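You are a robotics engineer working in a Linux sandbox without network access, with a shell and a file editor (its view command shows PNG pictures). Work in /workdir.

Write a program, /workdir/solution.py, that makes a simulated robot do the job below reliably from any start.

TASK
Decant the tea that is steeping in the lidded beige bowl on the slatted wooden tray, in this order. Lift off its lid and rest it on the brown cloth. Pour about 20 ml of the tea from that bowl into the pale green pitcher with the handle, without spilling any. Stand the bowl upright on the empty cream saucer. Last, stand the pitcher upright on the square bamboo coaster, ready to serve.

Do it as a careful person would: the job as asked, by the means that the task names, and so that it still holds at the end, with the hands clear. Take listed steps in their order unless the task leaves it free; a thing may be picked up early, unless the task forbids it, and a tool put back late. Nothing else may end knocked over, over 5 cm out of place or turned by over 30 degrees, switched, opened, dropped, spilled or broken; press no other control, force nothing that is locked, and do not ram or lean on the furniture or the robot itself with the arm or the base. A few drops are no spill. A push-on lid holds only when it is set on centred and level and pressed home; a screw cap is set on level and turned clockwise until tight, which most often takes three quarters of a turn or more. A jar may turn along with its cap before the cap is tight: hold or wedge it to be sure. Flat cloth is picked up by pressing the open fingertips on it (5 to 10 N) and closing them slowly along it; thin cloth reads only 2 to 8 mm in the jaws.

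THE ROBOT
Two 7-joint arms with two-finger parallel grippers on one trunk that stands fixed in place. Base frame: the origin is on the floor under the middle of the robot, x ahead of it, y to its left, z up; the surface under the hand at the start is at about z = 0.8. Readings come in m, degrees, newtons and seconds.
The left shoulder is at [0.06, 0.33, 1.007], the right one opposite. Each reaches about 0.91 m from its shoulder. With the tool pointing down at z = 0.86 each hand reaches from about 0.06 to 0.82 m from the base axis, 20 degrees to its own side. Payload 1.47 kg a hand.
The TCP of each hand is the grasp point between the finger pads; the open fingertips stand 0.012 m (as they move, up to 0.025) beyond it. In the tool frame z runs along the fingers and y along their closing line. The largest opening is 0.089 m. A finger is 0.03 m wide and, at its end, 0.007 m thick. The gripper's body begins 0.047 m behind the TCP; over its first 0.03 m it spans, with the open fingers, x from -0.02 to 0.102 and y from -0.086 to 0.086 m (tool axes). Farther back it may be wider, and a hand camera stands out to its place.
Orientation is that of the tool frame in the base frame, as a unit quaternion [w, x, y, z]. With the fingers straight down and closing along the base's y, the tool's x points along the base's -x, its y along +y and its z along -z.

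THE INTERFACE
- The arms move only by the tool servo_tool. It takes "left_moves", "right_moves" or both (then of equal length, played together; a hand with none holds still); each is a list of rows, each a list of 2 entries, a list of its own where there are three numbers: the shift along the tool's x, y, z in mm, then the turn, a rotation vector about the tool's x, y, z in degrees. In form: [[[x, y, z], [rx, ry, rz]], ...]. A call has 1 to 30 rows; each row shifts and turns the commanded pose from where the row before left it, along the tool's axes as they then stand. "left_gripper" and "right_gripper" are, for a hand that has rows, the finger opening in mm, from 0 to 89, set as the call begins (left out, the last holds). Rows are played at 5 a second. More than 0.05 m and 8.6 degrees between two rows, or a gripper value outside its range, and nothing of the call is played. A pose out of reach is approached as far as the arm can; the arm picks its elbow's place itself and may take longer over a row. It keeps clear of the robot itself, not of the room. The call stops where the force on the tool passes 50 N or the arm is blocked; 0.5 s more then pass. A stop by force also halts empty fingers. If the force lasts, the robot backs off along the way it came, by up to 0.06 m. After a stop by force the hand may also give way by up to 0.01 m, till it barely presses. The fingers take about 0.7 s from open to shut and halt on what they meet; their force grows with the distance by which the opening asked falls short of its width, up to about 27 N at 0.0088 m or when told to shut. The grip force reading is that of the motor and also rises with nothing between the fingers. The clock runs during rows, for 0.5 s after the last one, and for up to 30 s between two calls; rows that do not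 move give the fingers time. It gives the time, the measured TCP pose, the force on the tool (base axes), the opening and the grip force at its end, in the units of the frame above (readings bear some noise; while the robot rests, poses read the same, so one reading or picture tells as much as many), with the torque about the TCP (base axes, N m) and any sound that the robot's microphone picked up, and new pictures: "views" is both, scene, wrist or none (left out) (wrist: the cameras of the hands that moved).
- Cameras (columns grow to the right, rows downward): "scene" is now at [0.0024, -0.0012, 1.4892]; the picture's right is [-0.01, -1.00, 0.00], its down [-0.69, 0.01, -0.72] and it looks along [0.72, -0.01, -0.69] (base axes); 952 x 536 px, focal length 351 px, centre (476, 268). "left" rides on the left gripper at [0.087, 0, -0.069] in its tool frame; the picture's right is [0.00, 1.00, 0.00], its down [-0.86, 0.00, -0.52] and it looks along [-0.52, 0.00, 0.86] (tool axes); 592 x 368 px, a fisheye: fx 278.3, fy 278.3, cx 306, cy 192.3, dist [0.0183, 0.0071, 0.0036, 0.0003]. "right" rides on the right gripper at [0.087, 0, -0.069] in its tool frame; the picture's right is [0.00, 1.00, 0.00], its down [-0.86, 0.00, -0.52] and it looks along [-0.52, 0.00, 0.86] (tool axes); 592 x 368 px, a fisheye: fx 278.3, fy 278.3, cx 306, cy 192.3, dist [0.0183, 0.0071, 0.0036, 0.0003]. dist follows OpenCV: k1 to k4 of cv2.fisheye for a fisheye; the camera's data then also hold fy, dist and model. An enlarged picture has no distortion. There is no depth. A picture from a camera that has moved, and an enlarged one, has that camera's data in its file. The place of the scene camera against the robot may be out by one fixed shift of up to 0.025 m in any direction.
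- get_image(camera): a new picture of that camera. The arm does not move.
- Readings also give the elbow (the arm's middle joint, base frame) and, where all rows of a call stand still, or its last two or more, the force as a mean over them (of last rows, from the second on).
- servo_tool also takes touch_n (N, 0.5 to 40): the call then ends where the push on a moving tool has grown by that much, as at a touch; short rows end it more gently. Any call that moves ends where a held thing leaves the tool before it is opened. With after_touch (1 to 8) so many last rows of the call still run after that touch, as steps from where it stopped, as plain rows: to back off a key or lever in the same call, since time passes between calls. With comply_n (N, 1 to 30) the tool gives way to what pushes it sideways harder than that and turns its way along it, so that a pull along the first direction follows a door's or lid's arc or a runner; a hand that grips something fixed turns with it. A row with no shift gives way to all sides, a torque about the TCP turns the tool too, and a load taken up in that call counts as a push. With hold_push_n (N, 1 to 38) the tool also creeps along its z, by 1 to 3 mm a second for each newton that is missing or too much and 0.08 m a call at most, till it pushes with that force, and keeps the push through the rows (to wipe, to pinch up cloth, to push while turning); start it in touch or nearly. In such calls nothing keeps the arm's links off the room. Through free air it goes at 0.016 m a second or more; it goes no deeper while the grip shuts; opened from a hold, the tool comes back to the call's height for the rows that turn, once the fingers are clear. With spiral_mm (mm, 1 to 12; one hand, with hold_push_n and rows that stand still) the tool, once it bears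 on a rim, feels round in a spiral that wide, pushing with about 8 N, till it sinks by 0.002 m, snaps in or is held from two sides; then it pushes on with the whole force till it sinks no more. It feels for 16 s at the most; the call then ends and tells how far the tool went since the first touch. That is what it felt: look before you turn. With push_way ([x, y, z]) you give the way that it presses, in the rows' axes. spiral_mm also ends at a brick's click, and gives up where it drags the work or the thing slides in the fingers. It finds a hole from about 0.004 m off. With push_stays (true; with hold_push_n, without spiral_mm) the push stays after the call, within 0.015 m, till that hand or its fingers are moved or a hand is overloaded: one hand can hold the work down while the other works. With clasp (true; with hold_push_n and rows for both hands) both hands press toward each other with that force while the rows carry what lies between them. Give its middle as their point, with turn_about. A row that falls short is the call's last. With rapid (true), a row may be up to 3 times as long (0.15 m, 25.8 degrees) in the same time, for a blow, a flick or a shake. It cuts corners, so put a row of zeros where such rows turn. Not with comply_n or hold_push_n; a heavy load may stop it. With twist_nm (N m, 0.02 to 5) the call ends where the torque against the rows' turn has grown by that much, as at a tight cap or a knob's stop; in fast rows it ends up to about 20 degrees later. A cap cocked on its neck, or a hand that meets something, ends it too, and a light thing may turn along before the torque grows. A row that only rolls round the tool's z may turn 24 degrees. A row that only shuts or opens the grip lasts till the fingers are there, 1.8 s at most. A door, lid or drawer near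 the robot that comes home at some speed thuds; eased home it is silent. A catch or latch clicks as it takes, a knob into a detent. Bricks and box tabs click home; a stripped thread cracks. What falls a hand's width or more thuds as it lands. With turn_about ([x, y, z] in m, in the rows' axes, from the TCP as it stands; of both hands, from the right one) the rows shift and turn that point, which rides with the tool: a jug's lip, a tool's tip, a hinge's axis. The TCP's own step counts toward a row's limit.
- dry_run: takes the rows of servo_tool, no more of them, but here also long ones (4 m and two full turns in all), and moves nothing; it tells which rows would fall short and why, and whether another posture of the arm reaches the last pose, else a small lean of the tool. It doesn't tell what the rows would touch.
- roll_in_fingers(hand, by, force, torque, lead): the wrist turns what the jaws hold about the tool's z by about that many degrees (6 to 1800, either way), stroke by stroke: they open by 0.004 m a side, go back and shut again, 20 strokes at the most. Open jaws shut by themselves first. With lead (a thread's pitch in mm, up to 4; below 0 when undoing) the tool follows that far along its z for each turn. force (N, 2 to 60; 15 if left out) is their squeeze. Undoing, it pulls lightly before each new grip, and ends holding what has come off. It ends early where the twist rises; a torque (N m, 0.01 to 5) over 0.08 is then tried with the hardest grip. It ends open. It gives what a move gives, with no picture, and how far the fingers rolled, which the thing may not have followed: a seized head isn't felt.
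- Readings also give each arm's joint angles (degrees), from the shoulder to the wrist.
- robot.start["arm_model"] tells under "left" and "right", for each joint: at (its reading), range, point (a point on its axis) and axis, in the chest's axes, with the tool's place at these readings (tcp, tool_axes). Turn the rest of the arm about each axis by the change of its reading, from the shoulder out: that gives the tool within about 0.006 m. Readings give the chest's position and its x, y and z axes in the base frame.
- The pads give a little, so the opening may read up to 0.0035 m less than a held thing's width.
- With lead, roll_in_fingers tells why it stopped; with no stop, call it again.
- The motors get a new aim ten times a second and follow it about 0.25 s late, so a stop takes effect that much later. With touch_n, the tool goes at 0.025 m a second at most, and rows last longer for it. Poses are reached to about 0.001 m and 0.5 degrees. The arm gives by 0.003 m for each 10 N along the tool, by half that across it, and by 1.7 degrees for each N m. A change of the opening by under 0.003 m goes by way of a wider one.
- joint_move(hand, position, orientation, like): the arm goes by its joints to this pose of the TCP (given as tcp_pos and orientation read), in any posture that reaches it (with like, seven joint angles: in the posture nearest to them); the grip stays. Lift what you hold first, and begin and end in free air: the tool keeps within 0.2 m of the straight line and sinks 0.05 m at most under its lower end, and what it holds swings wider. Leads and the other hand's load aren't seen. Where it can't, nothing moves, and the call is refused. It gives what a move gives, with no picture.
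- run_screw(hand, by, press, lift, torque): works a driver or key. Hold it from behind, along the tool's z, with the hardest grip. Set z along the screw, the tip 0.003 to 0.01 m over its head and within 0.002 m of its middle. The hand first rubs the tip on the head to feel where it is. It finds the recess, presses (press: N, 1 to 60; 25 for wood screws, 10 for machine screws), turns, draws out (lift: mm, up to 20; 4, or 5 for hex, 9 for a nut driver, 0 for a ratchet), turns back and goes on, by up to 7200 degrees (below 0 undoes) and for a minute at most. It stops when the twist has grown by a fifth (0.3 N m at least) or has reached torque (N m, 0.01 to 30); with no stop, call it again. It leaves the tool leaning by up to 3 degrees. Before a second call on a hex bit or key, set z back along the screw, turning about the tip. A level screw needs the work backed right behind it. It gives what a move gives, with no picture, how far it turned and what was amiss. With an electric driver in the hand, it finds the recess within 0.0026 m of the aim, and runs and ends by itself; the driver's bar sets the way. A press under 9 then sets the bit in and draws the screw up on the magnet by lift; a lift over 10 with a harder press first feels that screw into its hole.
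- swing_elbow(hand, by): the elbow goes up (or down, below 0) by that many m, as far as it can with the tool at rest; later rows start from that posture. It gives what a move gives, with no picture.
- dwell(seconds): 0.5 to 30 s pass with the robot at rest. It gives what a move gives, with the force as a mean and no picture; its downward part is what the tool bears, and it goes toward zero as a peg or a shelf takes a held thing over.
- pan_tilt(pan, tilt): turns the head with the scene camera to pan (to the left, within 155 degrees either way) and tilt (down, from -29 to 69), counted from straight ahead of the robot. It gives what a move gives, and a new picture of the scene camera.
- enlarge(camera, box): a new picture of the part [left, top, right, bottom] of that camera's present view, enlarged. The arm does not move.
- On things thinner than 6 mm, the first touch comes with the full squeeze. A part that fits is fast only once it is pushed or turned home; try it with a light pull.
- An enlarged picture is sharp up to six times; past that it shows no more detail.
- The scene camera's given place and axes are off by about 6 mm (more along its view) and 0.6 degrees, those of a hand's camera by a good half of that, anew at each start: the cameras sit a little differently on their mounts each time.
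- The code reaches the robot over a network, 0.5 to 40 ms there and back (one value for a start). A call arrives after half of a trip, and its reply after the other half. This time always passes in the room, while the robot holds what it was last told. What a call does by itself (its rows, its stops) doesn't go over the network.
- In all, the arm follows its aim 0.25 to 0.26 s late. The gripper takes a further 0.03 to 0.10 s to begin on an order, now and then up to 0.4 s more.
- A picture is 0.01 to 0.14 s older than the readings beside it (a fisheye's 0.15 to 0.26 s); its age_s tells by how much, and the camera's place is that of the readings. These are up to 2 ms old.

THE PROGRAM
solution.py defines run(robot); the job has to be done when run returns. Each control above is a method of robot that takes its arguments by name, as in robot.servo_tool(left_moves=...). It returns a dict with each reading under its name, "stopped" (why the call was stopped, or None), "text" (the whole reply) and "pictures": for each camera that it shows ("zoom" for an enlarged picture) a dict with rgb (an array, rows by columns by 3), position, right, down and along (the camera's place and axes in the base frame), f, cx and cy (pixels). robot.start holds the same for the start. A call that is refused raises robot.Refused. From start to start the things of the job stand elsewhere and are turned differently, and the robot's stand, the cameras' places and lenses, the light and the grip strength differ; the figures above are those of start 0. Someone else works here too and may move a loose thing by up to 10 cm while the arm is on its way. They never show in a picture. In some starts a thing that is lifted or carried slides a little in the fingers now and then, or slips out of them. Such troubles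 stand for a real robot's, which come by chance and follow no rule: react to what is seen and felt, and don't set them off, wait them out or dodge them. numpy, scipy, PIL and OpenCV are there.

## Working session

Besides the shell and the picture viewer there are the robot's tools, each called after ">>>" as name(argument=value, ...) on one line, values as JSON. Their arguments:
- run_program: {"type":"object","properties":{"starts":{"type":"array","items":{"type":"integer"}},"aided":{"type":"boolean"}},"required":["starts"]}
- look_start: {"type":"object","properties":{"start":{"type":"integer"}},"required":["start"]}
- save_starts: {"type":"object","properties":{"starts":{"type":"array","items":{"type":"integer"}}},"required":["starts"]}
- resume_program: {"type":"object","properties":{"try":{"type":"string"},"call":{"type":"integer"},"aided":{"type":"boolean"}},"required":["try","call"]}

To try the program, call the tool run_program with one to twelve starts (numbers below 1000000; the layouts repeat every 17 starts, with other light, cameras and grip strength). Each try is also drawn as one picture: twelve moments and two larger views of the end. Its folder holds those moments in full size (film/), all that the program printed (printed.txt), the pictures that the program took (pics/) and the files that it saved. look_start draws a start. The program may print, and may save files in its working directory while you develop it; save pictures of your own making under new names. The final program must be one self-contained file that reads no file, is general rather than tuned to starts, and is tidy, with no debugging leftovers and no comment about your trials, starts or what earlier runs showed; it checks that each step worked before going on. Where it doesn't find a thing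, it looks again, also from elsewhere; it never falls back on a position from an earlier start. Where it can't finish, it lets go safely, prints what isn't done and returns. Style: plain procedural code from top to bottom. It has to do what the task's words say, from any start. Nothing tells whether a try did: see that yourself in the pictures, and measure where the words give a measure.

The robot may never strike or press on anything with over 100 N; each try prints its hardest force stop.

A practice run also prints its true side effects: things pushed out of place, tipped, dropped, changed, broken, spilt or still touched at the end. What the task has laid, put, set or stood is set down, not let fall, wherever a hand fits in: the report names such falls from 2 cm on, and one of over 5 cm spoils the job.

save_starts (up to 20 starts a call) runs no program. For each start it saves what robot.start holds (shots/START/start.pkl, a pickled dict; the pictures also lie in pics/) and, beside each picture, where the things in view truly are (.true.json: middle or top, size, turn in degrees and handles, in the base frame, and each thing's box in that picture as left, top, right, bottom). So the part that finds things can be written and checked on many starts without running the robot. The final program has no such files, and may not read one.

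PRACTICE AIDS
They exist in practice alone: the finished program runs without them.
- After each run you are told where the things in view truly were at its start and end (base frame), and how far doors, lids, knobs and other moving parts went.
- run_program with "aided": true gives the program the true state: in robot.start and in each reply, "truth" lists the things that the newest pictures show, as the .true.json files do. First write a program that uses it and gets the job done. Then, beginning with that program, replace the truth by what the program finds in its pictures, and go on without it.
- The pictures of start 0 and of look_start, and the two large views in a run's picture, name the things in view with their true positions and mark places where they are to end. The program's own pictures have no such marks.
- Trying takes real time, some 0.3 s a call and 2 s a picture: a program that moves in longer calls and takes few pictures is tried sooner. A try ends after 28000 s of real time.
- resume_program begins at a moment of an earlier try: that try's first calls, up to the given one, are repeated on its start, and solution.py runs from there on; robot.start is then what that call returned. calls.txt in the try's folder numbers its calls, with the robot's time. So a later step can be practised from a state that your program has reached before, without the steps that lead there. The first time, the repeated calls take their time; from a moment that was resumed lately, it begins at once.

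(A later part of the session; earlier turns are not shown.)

>>> run_program(starts=[43,45,46,47,48,49,50,51,52,53], aided=true)

```text
start 43: the program ran to its end; ended at 304 s after 171 calls; force stops 0; side effects: none; picture: runs/021_start43/film.png
truly, at the start (base frame, m): gaiwan lid middle [0.724, -0.226, 0.909], turned -90.0 degrees; tea cloth middle [0.613, 0.232, 0.803]; gaiwan bowl middle [0.724, -0.226, 0.878], turned -90.0 degrees; tea pitcher middle [0.424, -0.274, 0.837], turned 88.0 degrees; gaiwan saucer middle [0.806, -0.202, 0.857], turned -90.0 degrees; bamboo coaster middle [0.421, -0.574, 0.804], turned -130.0 degrees; tea cup middle [0.66, -0.055, 0.866], turned -90.0 degrees; first tassel lock tip middle [0.585, -0.211, 0.841], turned to 1.1 degrees (shut -80.0, open 80.0); second tassel lock tip middle [0.587, -0.219, 0.843], turned to 0.1 degrees (shut -80.0, open 80.0); third tassel lock tip middle [0.586, -0.226, 0.842], turned to 0.1 degrees (shut -80.0, open 80.0); fourth tassel lock tip middle [0.589, -0.233, 0.842], turned to 0.0 degrees (shut -80.0, open 80.0); first tassel lock middle [0.619, -0.223, 0.857], turned to -0.1 degrees (shut -80.0, open 80.0); fifth tassel lock tip middle [0.588, -0.241, 0.84], turned to 0.0 degrees (shut -80.0, open 80.0); second tassel lock middle [0.619, -0.227, 0.858], turned to -0.1 degrees (shut -80.0, open 80.0); third tassel lock middle [0.618, -0.232, 0.858], turned to -0.1 degrees (shut -80.0, open 80.0); tea cup middle [0.685, -0.161, 0.866], turned -90.0 degrees
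truly, at the end (base frame, m): gaiwan lid middle [0.612, 0.235, 0.816], turned -54.0 degrees; tea cloth middle [0.613, 0.232, 0.803]; gaiwan bowl middle [0.805, -0.201, 0.882], turned -101.0 degrees; tea pitcher middle [0.43, -0.561, 0.841], turned 62.0 degrees; gaiwan saucer middle [0.804, -0.202, 0.857], turned -90.0 degrees; bamboo coaster middle [0.421, -0.574, 0.804], turned -131.0 degrees; fifth tassel lock middle [0.618, -0.241, 0.857], turned to -0.4 degrees (shut -80.0, open 80.0); fourth tassel lock middle [0.618, -0.237, 0.858], turned to -0.4 degrees (shut -80.0, open 80.0); third tassel lock middle [0.618, -0.232, 0.858], turned to -0.4 degrees (shut -80.0, open 80.0); tea scale tare button middle [0.552, 0.465, 0.819], slid to -0.0 (shut 0.0, open 0.002); second tassel lock middle [0.619, -0.227, 0.858], turned to -0.4 degrees (shut -80.0, open 80.0); fifth tassel lock tip middle [0.588, -0.241, 0.841], turned to -0.0 degrees (shut -80.0, open 80.0); fourth tassel lock tip middle [0.588, -0.233, 0.842], turned to -0.0 degrees (shut -80.0, open 80.0); first tassel lock middle [0.619, -0.223, 0.857], turned to -0.4 degrees (shut -80.0, open 80.0); third tassel lock tip middle [0.586, -0.226, 0.842], turned to 0.2 degrees (shut -80.0, open 80.0); tassel middle [0.645, -0.239, 0.858], turned to 0.2 degrees (shut -70.0, open 70.0)
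truly, parts that move: first tassel lock tip turns from -80 (shut) to 80 (open) degrees: 1.1 at the start, 1.1 to 1.4 on the way, 1.4 at the end; second tassel lock tip turns from -80 (shut) to 80 (open) degrees: 0.1 at the start, 0.1 to 0.2 on the way, 0.2 at the end; third tassel lock tip turns from -80 (shut) to 80 (open) degrees: 0.1 at the start, 0.1 to 0.2 on the way, 0.2 at the end; fourth tassel lock tip turns from -80 (shut) to 80 (open) degrees: 0 at the start, 0 to 0 on the way, -0 at the end; first tassel lock turns from -80 (shut) to 80 (open) degrees: -0.1 at the start, -0.4 to -0.1 on the way, -0.4 at the end; fifth tassel lock tip turns from -80 (shut) to 80 (open) degrees: 0 at the start, 0 to 0 on the way, -0 at the end; second tassel lock turns from -80 (shut) to 80 (open) degrees: -0.1 at the start, -0.4 to -0.1 on the way, -0.4 at the end; third tassel lock turns from -80 (shut) to 80 (open) degrees: -0.1 at the start, -0.4 to -0.1 on the way, -0.4 at the end
113 Poured 20 ml.
117 SLID bowl [8.0, -1.0, 15.0] [13.0, -1.0, 16.0] 2
165 SLID pitcher [15.0, -4.0, 22.0] [16.0, -3.0, 27.0] 0
183 stand_pitcher: can't see the coaster
228 SLID pitcher [15.0, -3.0, 23.0] [16.0, -2.0, 27.0] 0
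237 stand_pitcher: can't see the coaster
244 SLID pitcher [15.0, -3.0, 27.0] [15.0, -3.0, 32.0] 1
304 The tea is decanted and ready to serve.

start 45: the program ran to its end; ended at 175 s after 96 calls; force stops 0; side effects: none; picture: runs/021_start45/film.png
truly, at the start (base frame, m): gaiwan lid middle [0.674, -0.177, 0.909], turned -90.0 degrees; tea cloth middle [0.563, 0.282, 0.803]; gaiwan bowl middle [0.674, -0.177, 0.878], turned -90.0 degrees; tea pitcher middle [0.444, -0.098, 0.837], turned 175.0 degrees; gaiwan saucer middle [0.756, -0.153, 0.857], turned -90.0 degrees; bamboo coaster middle [0.326, -0.238, 0.804], turned 73.0 degrees; fifth tassel lock tip middle [0.538, -0.191, 0.84], turned to 0.0 degrees (shut -80.0, open 80.0); fourth tassel lock tip middle [0.538, -0.184, 0.842], turned to 0.0 degrees (shut -80.0, open 80.0); third tassel lock tip middle [0.536, -0.176, 0.842], turned to 0.1 degrees (shut -80.0, open 80.0); fifth tassel lock middle [0.568, -0.191, 0.857], turned to -0.1 degrees (shut -80.0, open 80.0); fourth tassel lock middle [0.568, -0.187, 0.858], turned to -0.1 degrees (shut -80.0, open 80.0); third tassel lock middle [0.568, -0.182, 0.858], turned to -0.1 degrees (shut -80.0, open 80.0); second tassel lock tip middle [0.537, -0.169, 0.843], turned to 0.1 degrees (shut -80.0, open 80.0); second tassel lock middle [0.569, -0.178, 0.858], turned to -0.1 degrees (shut -80.0, open 80.0); first tassel lock tip middle [0.535, -0.161, 0.841], turned to 1.1 degrees (shut -80.0, open 80.0); first tassel lock middle [0.569, -0.173, 0.857], turned to -0.1 degrees (shut -80.0, open 80.0)
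truly, at the end (base frame, m): gaiwan lid middle [0.56, 0.283, 0.816], turned -52.0 degrees; tea cloth middle [0.563, 0.282, 0.803]; gaiwan bowl middle [0.75, -0.153, 0.882], turned -98.0 degrees; tea pitcher middle [0.323, -0.225, 0.841], turned 113.0 degrees; gaiwan saucer middle [0.754, -0.152, 0.857], turned -89.0 degrees; bamboo coaster middle [0.326, -0.238, 0.804], turned 73.0 degrees; fifth tassel lock middle [0.568, -0.191, 0.857], turned to -0.3 degrees (shut -80.0, open 80.0); fourth tassel lock middle [0.568, -0.187, 0.858], turned to -0.4 degrees (shut -80.0, open 80.0); third tassel lock middle [0.568, -0.182, 0.858], turned to -0.3 degrees (shut -80.0, open 80.0); tea scale tare button middle [0.502, 0.515, 0.819], slid to -0.0 (shut 0.0, open 0.002); second tassel lock middle [0.569, -0.178, 0.858], turned to -0.3 degrees (shut -80.0, open 80.0); tassel middle [0.595, -0.189, 0.858], turned to 0.2 degrees (shut -70.0, open 70.0); first tassel lock middle [0.569, -0.173, 0.857], turned to -0.3 degrees (shut -80.0, open 80.0); fifth tassel lock tip middle [0.538, -0.191, 0.841], turned to -0.0 degrees (shut -80.0, open 80.0); fourth tassel lock tip middle [0.538, -0.184, 0.842], turned to -0.0 degrees (shut -80.0, open 80.0); tea spoon middle [0.56, 0.43, 0.807], turned -4.0 degrees
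truly, parts that move: fifth tassel lock tip turns from -80 (shut) to 80 (open) degrees: 0 at the start, 0 to 0 on the way, -0 at the end; fourth tassel lock tip turns from -80 (shut) to 80 (open) degrees: 0 at the start, 0 to 0 on the way, -0 at the end; third tassel lock tip turns from -80 (shut) to 80 (open) degrees: 0.1 at the start, 0.1 to 0.2 on the way, 0.2 at the end; fifth tassel lock turns from -80 (shut) to 80 (open) degrees: -0.1 at the start, -0.3 to -0.1 on the way, -0.3 at the end; fourth tassel lock turns from -80 (shut) to 80 (open) degrees: -0.1 at the start, -0.4 to -0.1 on the way, -0.4 at the end; third tassel lock turns from -80 (shut) to 80 (open) degrees: -0.1 at the start, -0.3 to -0.1 on the way, -0.3 at the end; second tassel lock tip turns from -80 (shut) to 80 (open) degrees: 0.1 at the start, 0.1 to 0.2 on the way, 0.2 at the end; second tassel lock turns from -80 (shut) to 80 (open) degrees: -0.1 at the start, -0.3 to -0.1 on the way, -0.3 at the end
78 MOVED bowl [0.674, -0.177, 0.878] [0.675, -0.174, 0.881] 1
108 Poured 20 ml.
175 The tea is decanted and ready to serve.

start 46: the program ran to its end; ended at 203 s after 135 calls; force stops 0; side effects: gaiwan tipped; spilled 12 ml or g; spilled 12 ml, and the words allow no drop; something was spilt; picture: runs/021_start46/film.png
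truly, at the start (base frame, m): gaiwan lid middle [0.674, -0.227, 0.909], turned -90.0 degrees; tea cloth middle [0.563, 0.232, 0.803]; gaiwan bowl middle [0.674, -0.227, 0.878], turned -90.0 degrees; tea pitcher middle [0.315, 0.162, 0.837], turned -42.0 degrees; gaiwan saucer middle [0.756, -0.203, 0.857], turned -90.0 degrees; bamboo coaster middle [0.441, -0.324, 0.804], turned 161.0 degrees; tea cup middle [0.61, -0.055, 0.866], turned -90.0 degrees; green leaf middle [0.681, -0.023, 0.851], turned -90.0 degrees; first tassel lock tip middle [0.535, -0.211, 0.841], turned to 1.1 degrees (shut -80.0, open 80.0); tea cup middle [0.635, -0.162, 0.866], turned -90.0 degrees; green leaf middle [0.711, -0.014, 0.851], turned -90.0 degrees; second tassel lock tip middle [0.537, -0.219, 0.843], turned to 0.1 degrees (shut -80.0, open 80.0); third tassel lock tip middle [0.536, -0.226, 0.842], turned to 0.1 degrees (shut -80.0, open 80.0); first tassel lock middle [0.569, -0.223, 0.857], turned to -0.1 degrees (shut -80.0, open 80.0); tea leaf dish middle [0.707, -0.08, 0.864], turned -90.0 degrees; second tassel lock middle [0.569, -0.228, 0.858], turned to -0.1 degrees (shut -80.0, open 80.0)
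truly, at the end (base frame, m): gaiwan lid middle [0.57, 0.223, 0.816], turned -53.0 degrees; tea cloth middle [0.563, 0.232, 0.803]; gaiwan bowl middle [0.57, -0.378, 0.83], turned -10.0 degrees; tea pitcher middle [0.315, 0.162, 0.837], turned -42.0 degrees; gaiwan saucer middle [0.758, -0.206, 0.857], turned -90.0 degrees; bamboo coaster middle [0.441, -0.324, 0.804], turned 161.0 degrees; fifth tassel lock middle [0.568, -0.241, 0.857], turned to -1.3 degrees (shut -80.0, open 80.0); fourth tassel lock middle [0.568, -0.237, 0.858], turned to -1.4 degrees (shut -80.0, open 80.0); third tassel lock middle [0.568, -0.232, 0.858], turned to -1.4 degrees (shut -80.0, open 80.0); second tassel lock middle [0.569, -0.228, 0.858], turned to -1.3 degrees (shut -80.0, open 80.0); first tassel lock middle [0.569, -0.223, 0.857], turned to -1.3 degrees (shut -80.0, open 80.0); tassel middle [0.595, -0.239, 0.858], turned to 0.9 degrees (shut -70.0, open 70.0); fifth tassel lock tip middle [0.537, -0.241, 0.841], turned to -0.1 degrees (shut -80.0, open 80.0); fourth tassel lock tip middle [0.538, -0.234, 0.842], turned to -0.1 degrees (shut -80.0, open 80.0); tea scale tare button middle [0.502, 0.465, 0.819], slid to -0.0 (shut 0.0, open 0.002); third tassel lock tip middle [0.536, -0.226, 0.842], turned to 0.4 degrees (shut -80.0, open 80.0)
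truly, parts that move: first tassel lock tip turns from -80 (shut) to 80 (open) degrees: 1.1 at the start, 1.1 to 1.2 on the way, 1.2 at the end; second tassel lock tip turns from -80 (shut) to 80 (open) degrees: 0.1 at the start, 0.1 to 0.2 on the way, 0.2 at the end; third tassel lock tip turns from -80 (shut) to 80 (open) degrees: 0.1 at the start, 0.1 to 0.4 on the way, 0.4 at the end; first tassel lock turns from -80 (shut) to 80 (open) degrees: -0.1 at the start, -1.3 to -0.1 on the way, -1.3 at the end; second tassel lock turns from -80 (shut) to 80 (open) degrees: -0.1 at the start, -1.3 to -0.1 on the way, -1.3 at the end; tea scale tare button slides from 0 (shut) to 2 (open) mm: -0 at the start, -0 to -0 on the way, -0 at the end; fifth tassel lock turns from -80 (shut) to 80 (open) degrees: -0.1 at the start, -1.3 to -0.1 on the way, -1.3 at the end; fourth tassel lock turns from -80 (shut) to 80 (open) degrees: -0.1 at the start, -1.4 to -0.1 on the way, -1.4 at the end
112 SLID bowl [5.0, -1.0, 12.0] [8.0, 0.0, 12.0] 4
114 Poured 20 ml.
120 SLID bowl [8.0, 0.0, 12.0] [15.0, 0.0, 12.0] 4
140 MOVED bowl [0.767, -0.213, 0.882] [0.733, -0.27, 0.896] 16
142 MOVED bowl [0.733, -0.27, 0.896] [0.736, -0.25, 0.914] 21
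144 MOVED bowl [0.736, -0.25, 0.914] [0.715, -0.268, 0.915] 21
146 MOVED bowl [0.715, -0.268, 0.915] [0.697, -0.289, 0.913] 21
148 MOVED bowl [0.697, -0.289, 0.913] [0.68, -0.309, 0.915] 21
150 MOVED bowl [0.68, -0.309, 0.915] [0.656, -0.335, 0.913] 21
152 MOVED bowl [0.656, -0.335, 0.913] [0.638, -0.357, 0.916] 21
152 stand_bowl: can't get a steady view of the bowl
153 MOVED bowl [0.638, -0.357, 0.916] [0.6, -0.405, 0.83] 56
156 MOVED bowl [0.6, -0.405, 0.83] [0.57, -0.378, 0.83] 56
172 stand_bowl: can't see the bowl
187 stand_bowl: can't see the bowl
200 stand_bowl: can't see the bowl
203 Not done: bowl on the saucer, pitcher on the coaster.

start 47: the program ran to its end; ended at 291 s after 161 calls; force stops 0; side effects: none; picture: runs/021_start47/film.png
truly, at the start (base frame, m): gaiwan lid middle [0.674, -0.127, 0.909], turned -90.0 degrees; tea cloth middle [0.563, 0.332, 0.803]; gaiwan bowl middle [0.674, -0.127, 0.878], turned -90.0 degrees; tea pitcher middle [0.332, -0.075, 0.837], turned 67.0 degrees; gaiwan saucer middle [0.756, -0.103, 0.857], turned -90.0 degrees; bamboo coaster middle [0.295, -0.279, 0.804], turned 92.0 degrees; third tassel lock tip middle [0.536, -0.126, 0.842], turned to 0.1 degrees (shut -80.0, open 80.0); fourth tassel lock tip middle [0.539, -0.134, 0.842], turned to 0.0 degrees (shut -80.0, open 80.0); fifth tassel lock tip middle [0.538, -0.141, 0.84], turned to 0.0 degrees (shut -80.0, open 80.0); second tassel lock tip middle [0.537, -0.119, 0.843], turned to 0.1 degrees (shut -80.0, open 80.0); fourth tassel lock middle [0.568, -0.137, 0.858], turned to -0.1 degrees (shut -80.0, open 80.0); fifth tassel lock middle [0.568, -0.141, 0.857], turned to -0.1 degrees (shut -80.0, open 80.0); third tassel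 lock middle [0.568, -0.132, 0.858], turned to -0.1 degrees (shut -80.0, open 80.0); first tassel lock tip middle [0.535, -0.111, 0.841], turned to 1.1 degrees (shut -80.0, open 80.0); first tassel lock middle [0.569, -0.123, 0.857], turned to -0.1 degrees (shut -80.0, open 80.0); tassel middle [0.595, -0.139, 0.858], turned to 0.0 degrees (shut -70.0, open 70.0)
truly, at the end (base frame, m): gaiwan lid middle [0.559, 0.328, 0.816], turned -88.0 degrees; tea cloth middle [0.563, 0.332, 0.803]; gaiwan bowl middle [0.756, -0.105, 0.882], turned -91.0 degrees; tea pitcher middle [0.292, -0.263, 0.841], turned 98.0 degrees; gaiwan saucer middle [0.756, -0.103, 0.857], turned -90.0 degrees; bamboo coaster middle [0.295, -0.279, 0.804], turned 92.0 degrees; pendant bead middle [0.533, -0.464, 0.805], turned to -0.6 degrees (shut -80.0, open 80.0); filigree pendant middle [0.542, -0.476, 0.801], turned -52.0 degrees; tea spoon middle [0.56, 0.48, 0.807], turned -4.0 degrees; tea scale tare button middle [0.502, 0.565, 0.819], slid to -0.0 (shut 0.0, open 0.002); yellow paper sheet middle [0.585, -0.47, 0.8]; fifth tassel lock middle [0.568, -0.141, 0.857], turned to -0.4 degrees (shut -80.0, open 80.0); fourth tassel lock middle [0.568, -0.137, 0.858], turned to -0.5 degrees (shut -80.0, open 80.0); burgundy satin cord middle [0.592, -0.478, 0.802]; third tassel lock middle [0.568, -0.132, 0.858], turned to -0.4 degrees (shut -80.0, open 80.0)
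truly, parts that move: third tassel lock tip turns from -80 (shut) to 80 (open) degrees: 0.1 at the start, 0.1 to 0.3 on the way, 0.3 at the end; fourth tassel lock tip turns from -80 (shut) to 80 (open) degrees: 0 at the start, -0.1 to 0 on the way, -0.1 at the end; fifth tassel lock tip turns from -80 (shut) to 80 (open) degrees: 0 at the start, 0 to 0 on the way, -0 at the end; second tassel lock tip turns from -80 (shut) to 80 (open) degrees: 0.1 at the start, 0.1 to 0.3 on the way, 0.3 at the end; fourth tassel lock turns from -80 (shut) to 80 (open) degrees: -0.1 at the start, -0.5 to -0.1 on the way, -0.5 at the end; fifth tassel lock turns from -80 (shut) to 80 (open) degrees: -0.1 at the start, -0.4 to -0.1 on the way, -0.4 at the end; third tassel lock turns from -80 (shut) to 80 (open) degrees: -0.1 at the start, -0.4 to -0.1 on the way, -0.4 at the end; first tassel lock tip turns from -80 (shut) to 80 (open) degrees: 1.1 at the start, 1.1 to 1.4 on the way, 1.4 at the end
84 rest_lid: can't get a steady view of the cloth
224 Poured 22 ml.
291 The tea is decanted and ready to serve.

start 48: the program ran to its end; ended at 198 s after 109 calls; force stops 0; side effects: none; picture: runs/021_start48/film.png
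truly, at the start (base frame, m): gaiwan lid middle [0.674, -0.227, 0.909], turned -90.0 degrees; tea cloth middle [0.563, 0.232, 0.803]; gaiwan bowl middle [0.674, -0.227, 0.878], turned -90.0 degrees; tea pitcher middle [0.379, -0.041, 0.837], turned -88.0 degrees; gaiwan saucer middle [0.756, -0.203, 0.857], turned -90.0 degrees; bamboo coaster middle [0.337, -0.251, 0.804], turned -55.0 degrees; third tassel lock tip middle [0.536, -0.226, 0.842], turned to 0.1 degrees (shut -80.0, open 80.0); second tassel lock tip middle [0.537, -0.219, 0.843], turned to 0.1 degrees (shut -80.0, open 80.0); fourth tassel lock tip middle [0.538, -0.234, 0.842], turned to 0.0 degrees (shut -80.0, open 80.0); first tassel lock tip middle [0.535, -0.211, 0.841], turned to 1.1 degrees (shut -80.0, open 80.0); fifth tassel lock tip middle [0.538, -0.241, 0.84], turned to 0.0 degrees (shut -80.0, open 80.0); third tassel lock middle [0.568, -0.232, 0.858], turned to -0.1 degrees (shut -80.0, open 80.0); fifth tassel lock middle [0.568, -0.241, 0.857], turned to -0.1 degrees (shut -80.0, open 80.0); second tassel lock middle [0.569, -0.228, 0.858], turned to -0.1 degrees (shut -80.0, open 80.0); first tassel lock middle [0.569, -0.223, 0.857], turned to -0.1 degrees (shut -80.0, open 80.0); tea cup middle [0.61, -0.055, 0.866], turned -90.0 degrees
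truly, at the end (base frame, m): gaiwan lid middle [0.564, 0.233, 0.816], turned -52.0 degrees; tea cloth middle [0.563, 0.232, 0.803]; gaiwan bowl middle [0.756, -0.205, 0.882], turned -98.0 degrees; tea pitcher middle [0.341, -0.265, 0.841], turned -77.0 degrees; gaiwan saucer middle [0.757, -0.203, 0.857], turned -90.0 degrees; bamboo coaster middle [0.337, -0.251, 0.804], turned -55.0 degrees; fifth tassel lock middle [0.568, -0.241, 0.857], turned to -0.4 degrees (shut -80.0, open 80.0); fourth tassel lock middle [0.568, -0.237, 0.858], turned to -0.4 degrees (shut -80.0, open 80.0); third tassel lock middle [0.568, -0.232, 0.858], turned to -0.4 degrees (shut -80.0, open 80.0); second tassel lock middle [0.569, -0.228, 0.858], turned to -0.4 degrees (shut -80.0, open 80.0); tassel middle [0.595, -0.239, 0.858], turned to 0.2 degrees (shut -70.0, open 70.0); first tassel lock middle [0.569, -0.223, 0.857], turned to -0.4 degrees (shut -80.0, open 80.0); fifth tassel lock tip middle [0.538, -0.241, 0.841], turned to -0.0 degrees (shut -80.0, open 80.0); fourth tassel lock tip middle [0.538, -0.234, 0.842], turned to -0.0 degrees (shut -80.0, open 80.0); tea scale tare button middle [0.502, 0.465, 0.819], slid to -0.0 (shut 0.0, open 0.002); third tassel lock tip middle [0.536, -0.226, 0.842], turned to 0.2 degrees (shut -80.0, open 80.0)
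truly, parts that move: third tassel lock tip turns from -80 (shut) to 80 (open) degrees: 0.1 at the start, 0.1 to 0.2 on the way, 0.2 at the end; second tassel lock tip turns from -80 (shut) to 80 (open) degrees: 0.1 at the start, 0.1 to 0.2 on the way, 0.2 at the end; fourth tassel lock tip turns from -80 (shut) to 80 (open) degrees: 0 at the start, 0 to 0 on the way, -0 at the end; first tassel lock tip turns from -80 (shut) to 80 (open) degrees: 1.1 at the start, 1.1 to 1.3 on the way, 1.3 at the end; fifth tassel lock tip turns from -80 (shut) to 80 (open) degrees: 0 at the start, 0 to 0 on the way, -0 at the end; third tassel lock turns from -80 (shut) to 80 (open) degrees: -0.1 at the start, -0.4 to -0.1 on the way, -0.4 at the end; fifth tassel lock turns from -80 (shut) to 80 (open) degrees: -0.1 at the start, -0.4 to -0.1 on the way, -0.4 at the end; second tassel lock turns from -80 (shut) to 80 (open) degrees: -0.1 at the start, -0.4 to -0.1 on the way, -0.4 at the end
131 Poured 20 ml.
198 The tea is decanted and ready to serve.

start 49: the program ran to its end; ended at 204 s after 115 calls; force stops 0; side effects: none; picture: runs/021_start49/film.png
truly, at the start (base frame, m): gaiwan lid middle [0.674, -0.177, 0.909], turned -90.0 degrees; tea cloth middle [0.563, 0.282, 0.803]; gaiwan bowl middle [0.674, -0.177, 0.878], turned -90.0 degrees; tea pitcher middle [0.375, 0.056, 0.837], turned 8.0 degrees; gaiwan saucer middle [0.756, -0.153, 0.857], turned -90.0 degrees; bamboo coaster middle [0.272, -0.112, 0.804], turned -155.0 degrees; third tassel lock tip middle [0.536, -0.176, 0.842], turned to 0.1 degrees (shut -80.0, open 80.0); second tassel lock tip middle [0.537, -0.169, 0.843], turned to 0.1 degrees (shut -80.0, open 80.0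); first tassel lock tip middle [0.535, -0.161, 0.841], turned to 1.1 degrees (shut -80.0, open 80.0); fourth tassel lock tip middle [0.538, -0.184, 0.842], turned to 0.0 degrees (shut -80.0, open 80.0); fifth tassel lock tip middle [0.538, -0.191, 0.84], turned to 0.0 degrees (shut -80.0, open 80.0); third tassel lock middle [0.568, -0.182, 0.858], turned to -0.1 degrees (shut -80.0, open 80.0); fourth tassel lock middle [0.568, -0.187, 0.858], turned to -0.1 degrees (shut -80.0, open 80.0); fifth tassel lock middle [0.568, -0.191, 0.857], turned to -0.1 degrees (shut -80.0, open 80.0); first tassel lock middle [0.569, -0.173, 0.857], turned to -0.1 degrees (shut -80.0, open 80.0); tea cup middle [0.61, -0.005, 0.866], turned -90.0 degrees
truly, at the end (base frame, m): gaiwan lid middle [0.561, 0.283, 0.816], turned -53.0 degrees; tea cloth middle [0.563, 0.282, 0.803]; gaiwan bowl middle [0.752, -0.156, 0.882], turned -96.0 degrees; tea pitcher middle [0.284, -0.12, 0.841], turned -38.0 degrees; gaiwan saucer middle [0.752, -0.152, 0.857], turned -89.0 degrees; bamboo coaster middle [0.272, -0.112, 0.804], turned -155.0 degrees; fifth tassel lock middle [0.568, -0.191, 0.857], turned to -0.4 degrees (shut -80.0, open 80.0); fourth tassel lock middle [0.568, -0.187, 0.858], turned to -0.5 degrees (shut -80.0, open 80.0); third tassel lock middle [0.568, -0.182, 0.858], turned to -0.5 degrees (shut -80.0, open 80.0); tea scale tare button middle [0.502, 0.515, 0.819], slid to -0.0 (shut 0.0, open 0.002); second tassel lock middle [0.569, -0.178, 0.858], turned to -0.5 degrees (shut -80.0, open 80.0); tassel middle [0.595, -0.189, 0.858], turned to 0.3 degrees (shut -70.0, open 70.0); first tassel lock middle [0.569, -0.173, 0.857], turned to -0.4 degrees (shut -80.0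, open 80.0); fifth tassel lock tip middle [0.538, -0.191, 0.841], turned to -0.0 degrees (shut -80.0, open 80.0); fourth tassel lock tip middle [0.538, -0.184, 0.842], turned to -0.0 degrees (shut -80.0, open 80.0); tea spoon middle [0.56, 0.43, 0.807], turned -4.0 degrees
truly, parts that move: third tassel lock tip turns from -80 (shut) to 80 (open) degrees: 0.1 at the start, 0.1 to 0.2 on the way, 0.2 at the end; second tassel lock tip turns from -80 (shut) to 80 (open) degrees: 0.1 at the start, 0.1 to 0.2 on the way, 0.2 at the end; first tassel lock tip turns from -80 (shut) to 80 (open) degrees: 1.1 at the start, 1.1 to 1.4 on the way, 1.4 at the end; fourth tassel lock tip turns from -80 (shut) to 80 (open) degrees: 0 at the start, 0 to 0 on the way, -0 at the end; fifth tassel lock tip turns from -80 (shut) to 80 (open) degrees: 0 at the start, 0 to 0 on the way, -0 at the end; third tassel lock turns from -80 (shut) to 80 (open) degrees: -0.1 at the start, -0.5 to -0.1 on the way, -0.5 at the end; fourth tassel lock turns from -80 (shut) to 80 (open) degrees: -0.1 at the start, -0.5 to -0.1 on the way, -0.5 at the end; fifth tassel lock turns from -80 (shut) to 80 (open) degrees: -0.1 at the start, -0.4 to -0.1 on the way, -0.4 at the end
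117 SLID bowl [7.0, 0.0, 11.0] [12.0, 0.0, 12.0] 33
134 Poured 20 ml.
153 MOVED saucer [0.756, -0.153, 0.858] [0.752, -0.152, 0.857] 0
204 The tea is decanted and ready to serve.

start 50: the program ran to its end; ended at 180 s after 97 calls; force stops 0; side effects: none; picture: runs/021_start50/film.png
truly, at the start (base frame, m): gaiwan lid middle [0.674, -0.177, 0.909], turned -90.0 degrees; tea cloth middle [0.563, 0.282, 0.803]; gaiwan bowl middle [0.674, -0.177, 0.878], turned -90.0 degrees; tea pitcher middle [0.356, 0.202, 0.837], turned -109.0 degrees; gaiwan saucer middle [0.756, -0.153, 0.857], turned -90.0 degrees; bamboo coaster middle [0.298, -0.08, 0.804], turned 23.0 degrees; filigree pendant middle [0.542, -0.526, 0.801], turned -52.0 degrees; tea cup middle [0.61, -0.005, 0.866], turned -90.0 degrees; yellow paper sheet middle [0.585, -0.52, 0.8]; burgundy satin cord middle [0.592, -0.528, 0.802]; green leaf middle [0.681, 0.027, 0.851], turned -90.0 degrees; first tassel lock tip middle [0.535, -0.161, 0.841], turned to 1.1 degrees (shut -80.0, open 80.0); knotting board middle [0.6, -0.795, 0.811], turned -90.0 degrees; green leaf middle [0.711, 0.036, 0.851], turned -90.0 degrees; tea drawer middle [0.418, 0.3, 0.694], slid to 0.0 (shut 0.0, open 0.32)
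truly, at the end (base frame, m): gaiwan lid middle [0.565, 0.282, 0.816], turned -53.0 degrees; tea cloth middle [0.563, 0.282, 0.803]; gaiwan bowl middle [0.757, -0.156, 0.882], turned -96.0 degrees; tea pitcher middle [0.307, -0.092, 0.841], turned -47.0 degrees; gaiwan saucer middle [0.757, -0.153, 0.857], turned -89.0 degrees; bamboo coaster middle [0.298, -0.08, 0.804], turned 23.0 degrees; fifth tassel lock middle [0.568, -0.191, 0.857], turned to -0.4 degrees (shut -80.0, open 80.0); fourth tassel lock middle [0.568, -0.187, 0.858], turned to -0.4 degrees (shut -80.0, open 80.0); third tassel lock middle [0.568, -0.182, 0.858], turned to -0.4 degrees (shut -80.0, open 80.0); tea scale tare button middle [0.502, 0.515, 0.819], slid to -0.0 (shut 0.0, open 0.002); second tassel lock middle [0.569, -0.178, 0.858], turned to -0.4 degrees (shut -80.0, open 80.0); tassel middle [0.595, -0.189, 0.858], turned to 0.2 degrees (shut -70.0, open 70.0); first tassel lock middle [0.569, -0.173, 0.857], turned to -0.4 degrees (shut -80.0, open 80.0); fifth tassel lock tip middle [0.538, -0.191, 0.841], turned to -0.0 degrees (shut -80.0, open 80.0); fourth tassel lock tip middle [0.538, -0.184, 0.842], turned to -0.0 degrees (shut -80.0, open 80.0); tea spoon middle [0.56, 0.43, 0.807], turned -4.0 degrees
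truly, parts that move: first tassel lock tip turns from -80 (shut) to 80 (open) degrees: 1.1 at the start, 1.1 to 1.3 on the way, 1.3 at the end; tea drawer slides from 0 (shut) to 320 (open) mm: 0 at the start, 0 to 0 on the way, 0 at the end; tea scale tare button slides from 0 (shut) to 2 (open) mm: -0 at the start, -0 to -0 on the way, -0 at the end; fifth tassel lock turns from -80 (shut) to 80 (open) degrees: -0.1 at the start, -0.4 to -0.1 on the way, -0.4 at the end; fourth tassel lock turns from -80 (shut) to 80 (open) degrees: -0.1 at the start, -0.4 to -0.1 on the way, -0.4 at the end; third tassel lock turns from -80 (shut) to 80 (open) degrees: -0.1 at the start, -0.4 to -0.1 on the way, -0.4 at the end; second tassel lock turns from -80 (shut) to 80 (open) degrees: -0.1 at the start, -0.4 to -0.1 on the way, -0.4 at the end; tassel turns from -70 (shut) to 70 (open) degrees: 0 at the start, 0 to 0.2 on the way, 0.2 at the end
111 Poured 20 ml.
180 The tea is decanted and ready to serve.

start 51: the program ran to its end; ended at 177 s after 94 calls; force stops 0; side effects: none; picture: runs/021_start51/film.png
truly, at the start (base frame, m): gaiwan lid middle [0.674, -0.177, 0.909], turned -90.0 degrees; tea cloth middle [0.563, 0.282, 0.803]; gaiwan bowl middle [0.674, -0.177, 0.878], turned -90.0 degrees; tea pitcher middle [0.37, -0.004, 0.837], turned 112.0 degrees; gaiwan saucer middle [0.756, -0.153, 0.857], turned -90.0 degrees; bamboo coaster middle [0.407, -0.232, 0.804], turned 33.0 degrees; third tassel lock tip middle [0.536, -0.176, 0.842], turned to 0.1 degrees (shut -80.0, open 80.0); second tassel lock tip middle [0.537, -0.169, 0.843], turned to 0.1 degrees (shut -80.0, open 80.0); fourth tassel lock tip middle [0.538, -0.184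, 0.842], turned to 0.0 degrees (shut -80.0, open 80.0); first tassel lock tip middle [0.535, -0.161, 0.841], turned to 1.1 degrees (shut -80.0, open 80.0); fifth tassel lock tip middle [0.538, -0.191, 0.84], turned to 0.0 degrees (shut -80.0, open 80.0); third tassel lock middle [0.568, -0.182, 0.858], turned to -0.1 degrees (shut -80.0, open 80.0); second tassel lock middle [0.569, -0.178, 0.858], turned to -0.1 degrees (shut -80.0, open 80.0); fifth tassel lock middle [0.568, -0.191, 0.857], turned to -0.1 degrees (shut -80.0, open 80.0); first tassel lock middle [0.569, -0.173, 0.857], turned to -0.1 degrees (shut -80.0, open 80.0); tassel middle [0.595, -0.189, 0.858], turned to 0.0 degrees (shut -70.0, open 70.0)
truly, at the end (base frame, m): gaiwan lid middle [0.563, 0.283, 0.816], turned -53.0 degrees; tea cloth middle [0.563, 0.282, 0.803]; gaiwan bowl middle [0.754, -0.154, 0.882], turned -97.0 degrees; tea pitcher middle [0.405, -0.216, 0.841], turned 104.0 degrees; gaiwan saucer middle [0.756, -0.153, 0.857], turned -90.0 degrees; bamboo coaster middle [0.407, -0.232, 0.804], turned 33.0 degrees; fifth tassel lock middle [0.568, -0.191, 0.857], turned to -0.3 degrees (shut -80.0, open 80.0); fourth tassel lock middle [0.568, -0.187, 0.858], turned to -0.4 degrees (shut -80.0, open 80.0); tea scale tare button middle [0.502, 0.515, 0.819], slid to -0.0 (shut 0.0, open 0.002); third tassel lock middle [0.568, -0.182, 0.858], turned to -0.4 degrees (shut -80.0, open 80.0); second tassel lock middle [0.569, -0.178, 0.858], turned to -0.3 degrees (shut -80.0, open 80.0); tassel middle [0.595, -0.189, 0.858], turned to 0.2 degrees (shut -70.0, open 70.0); first tassel lock middle [0.569, -0.173, 0.857], turned to -0.3 degrees (shut -80.0, open 80.0); fifth tassel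 lock tip middle [0.538, -0.191, 0.841], turned to -0.0 degrees (shut -80.0, open 80.0); fourth tassel lock tip middle [0.538, -0.184, 0.842], turned to -0.0 degrees (shut -80.0, open 80.0); tea spoon middle [0.56, 0.43, 0.807], turned -4.0 degrees
truly, parts that move: third tassel lock tip turns from -80 (shut) to 80 (open) degrees: 0.1 at the start, 0.1 to 0.2 on the way, 0.2 at the end; second tassel lock tip turns from -80 (shut) to 80 (open) degrees: 0.1 at the start, 0.1 to 0.2 on the way, 0.2 at the end; fourth tassel lock tip turns from -80 (shut) to 80 (open) degrees: 0 at the start, 0 to 0 on the way, -0 at the end; first tassel lock tip turns from -80 (shut) to 80 (open) degrees: 1.1 at the start, 1.1 to 1.3 on the way, 1.3 at the end; fifth tassel lock tip turns from -80 (shut) to 80 (open) degrees: 0 at the start, 0 to 0 on the way, -0 at the end; third tassel lock turns from -80 (shut) to 80 (open) degrees: -0.1 at the start, -0.4 to -0.1 on the way, -0.4 at the end; second tassel lock turns from -80 (shut) to 80 (open) degrees: -0.1 at the start, -0.3 to -0.1 on the way, -0.3 at the end; fifth tassel lock turns from -80 (shut) to 80 (open) degrees: -0.1 at the start, -0.3 to -0.1 on the way, -0.3 at the end
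110 Poured 19 ml.
177 The tea is decanted and ready to serve.

start 52: the program ran to its end; ended at 119 s after 80 calls; force stops 0; side effects: none; picture: runs/021_start52/film.png
truly, at the start (base frame, m): gaiwan lid middle [0.674, -0.177, 0.909], turned -90.0 degrees; tea cloth middle [0.563, 0.282, 0.803]; gaiwan bowl middle [0.674, -0.177, 0.878], turned -90.0 degrees; tea pitcher middle [0.406, 0.113, 0.837], turned 78.0 degrees; gaiwan saucer middle [0.768, -0.155, 0.857], turned -11.0 degrees; bamboo coaster middle [0.235, -0.218, 0.804], turned 5.0 degrees; tea cup middle [0.61, -0.005, 0.866], turned -90.0 degrees
truly, at the end (base frame, m): gaiwan lid middle [0.674, -0.177, 0.909], turned -90.0 degrees; tea cloth middle [0.563, 0.282, 0.803]; gaiwan bowl middle [0.674, -0.177, 0.878], turned -90.0 degrees; tea pitcher middle [0.406, 0.113, 0.837], turned 78.0 degrees; gaiwan saucer middle [0.768, -0.155, 0.857], turned -11.0 degrees; bamboo coaster middle [0.235, -0.218, 0.804], turned 5.0 degrees; fifth tassel lock middle [0.568, -0.191, 0.857], turned to -0.1 degrees (shut -80.0, open 80.0); fourth tassel lock middle [0.568, -0.187, 0.858], turned to -0.1 degrees (shut -80.0, open 80.0); third tassel lock middle [0.568, -0.182, 0.858], turned to -0.1 degrees (shut -80.0, open 80.0); tea scale tare button middle [0.502, 0.515, 0.819], slid to -0.0 (shut 0.0, open 0.002); second tassel lock middle [0.569, -0.178, 0.858], turned to -0.1 degrees (shut -80.0, open 80.0); tassel middle [0.595, -0.189, 0.858], turned to 0.0 degrees (shut -70.0, open 70.0); first tassel lock middle [0.569, -0.173, 0.857], turned to -0.1 degrees (shut -80.0, open 80.0); fifth tassel lock tip middle [0.538, -0.191, 0.84], turned to 0.0 degrees (shut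 -80.0, open 80.0); fourth tassel lock tip middle [0.538, -0.184, 0.842], turned to 0.0 degrees (shut -80.0, open 80.0); tea spoon middle [0.56, 0.43, 0.807], turned -4.0 degrees
truly, parts that move: tea scale tare button slides from 0 (shut) to 2 (open) mm: -0 at the start, -0 to -0 on the way, -0 at the end; fifth tassel lock turns from -80 (shut) to 80 (open) degrees: -0.1 at the start, -0.1 to -0.1 on the way, -0.1 at the end; fourth tassel lock turns from -80 (shut) to 80 (open) degrees: -0.1 at the start, -0.1 to -0.1 on the way, -0.1 at the end; third tassel lock turns from -80 (shut) to 80 (open) degrees: -0.1 at the start, -0.1 to -0.1 on the way, -0.1 at the end; second tassel lock turns from -80 (shut) to 80 (open) degrees: -0.1 at the start, -0.1 to -0.1 on the way, -0.1 at the end; tassel turns from -70 (shut) to 70 (open) degrees: 0 at the start, 0 to 0 on the way, 0 at the end; first tassel lock turns from -80 (shut) to 80 (open) degrees: -0.1 at the start, -0.1 to -0.1 on the way, -0.1 at the end; fifth tassel lock tip turns from -80 (shut) to 80 (open) degrees: 0 at the start, 0 to 0 on the way, 0 at the end
28 look_round: the views of the bowl disagree
56 look_round: the views of the bowl disagree
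84 look_round: the views of the bowl disagree
112 look_round: the views of the bowl disagree
119 Not done: finding the things, lid on the cloth, tea in the pitcher, bowl on the saucer, pitcher on the coaster.

start 53: the program ran to its end; ended at 184 s after 99 calls; force stops 0; side effects: none; picture: runs/021_start53/film.png
truly, at the start (base frame, m): gaiwan lid middle [0.674, -0.177, 0.909], turned -90.0 degrees; tea cloth middle [0.563, 0.282, 0.803]; gaiwan bowl middle [0.674, -0.177, 0.878], turned -90.0 degrees; tea pitcher middle [0.258, 0.004, 0.837], turned 138.0 degrees; gaiwan saucer middle [0.756, -0.153, 0.857], turned -90.0 degrees; bamboo coaster middle [0.442, -0.126, 0.804], turned 131.0 degrees; tea cup middle [0.61, -0.005, 0.866], turned -90.0 degrees; third tassel lock tip middle [0.536, -0.176, 0.842], turned to 0.1 degrees (shut -80.0, open 80.0); second tassel lock tip middle [0.537, -0.169, 0.843], turned to 0.1 degrees (shut -80.0, open 80.0); fourth tassel lock tip middle [0.538, -0.184, 0.842], turned to 0.0 degrees (shut -80.0, open 80.0); fifth tassel lock tip middle [0.538, -0.191, 0.84], turned to 0.0 degrees (shut -80.0, open 80.0); first tassel lock tip middle [0.535, -0.161, 0.841], turned to 1.1 degrees (shut -80.0, open 80.0); third tassel lock middle [0.568, -0.182, 0.858], turned to -0.1 degrees (shut -80.0, open 80.0); fifth tassel lock middle [0.568, -0.191, 0.857], turned to -0.1 degrees (shut -80.0, open 80.0); second tassel lock middle [0.569, -0.178, 0.858], turned to -0.1 degrees (shut -80.0, open 80.0); first tassel lock middle [0.569, -0.173, 0.857], turned to -0.1 degrees (shut -80.0, open 80.0)
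truly, at the end (base frame, m): gaiwan lid middle [0.564, 0.283, 0.816], turned -53.0 degrees; tea cloth middle [0.563, 0.282, 0.803]; gaiwan bowl middle [0.756, -0.156, 0.882], turned -97.0 degrees; tea pitcher middle [0.433, -0.113, 0.841], turned 129.0 degrees; gaiwan saucer middle [0.755, -0.152, 0.857], turned -89.0 degrees; bamboo coaster middle [0.442, -0.126, 0.804], turned 131.0 degrees; fifth tassel lock middle [0.568, -0.191, 0.857], turned to -0.4 degrees (shut -80.0, open 80.0); fourth tassel lock middle [0.568, -0.187, 0.858], turned to -0.4 degrees (shut -80.0, open 80.0); tea scale tare button middle [0.502, 0.515, 0.819], slid to -0.0 (shut 0.0, open 0.002); third tassel lock middle [0.568, -0.182, 0.858], turned to -0.4 degrees (shut -80.0, open 80.0); second tassel lock middle [0.569, -0.178, 0.858], turned to -0.4 degrees (shut -80.0, open 80.0); tassel middle [0.595, -0.189, 0.858], turned to 0.2 degrees (shut -70.0, open 70.0); first tassel lock middle [0.569, -0.173, 0.857], turned to -0.4 degrees (shut -80.0, open 80.0); fifth tassel lock tip middle [0.538, -0.191, 0.841], turned to -0.0 degrees (shut -80.0, open 80.0); fourth tassel lock tip middle [0.538, -0.184, 0.842], turned to -0.0 degrees (shut -80.0, open 80.0); tea spoon middle [0.56, 0.43, 0.807], turned -4.0 degrees
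truly, parts that move: third tassel lock tip turns from -80 (shut) to 80 (open) degrees: 0.1 at the start, 0.1 to 0.2 on the way, 0.2 at the end; second tassel lock tip turns from -80 (shut) to 80 (open) degrees: 0.1 at the start, 0.1 to 0.2 on the way, 0.2 at the end; fourth tassel lock tip turns from -80 (shut) to 80 (open) degrees: 0 at the start, 0 to 0 on the way, -0 at the end; fifth tassel lock tip turns from -80 (shut) to 80 (open) degrees: 0 at the start, 0 to 0 on the way, -0 at the end; first tassel lock tip turns from -80 (shut) to 80 (open) degrees: 1.1 at the start, 1.1 to 1.3 on the way, 1.3 at the end; third tassel lock turns from -80 (shut) to 80 (open) degrees: -0.1 at the start, -0.4 to -0.1 on the way, -0.4 at the end; fifth tassel lock turns from -80 (shut) to 80 (open) degrees: -0.1 at the start, -0.4 to -0.1 on the way, -0.4 at the end; second tassel lock turns from -80 (shut) to 80 (open) degrees: -0.1 at the start, -0.4 to -0.1 on the way, -0.4 at the end
115 Poured 22 ml.
184 The tea is decanted and ready to serve.
```

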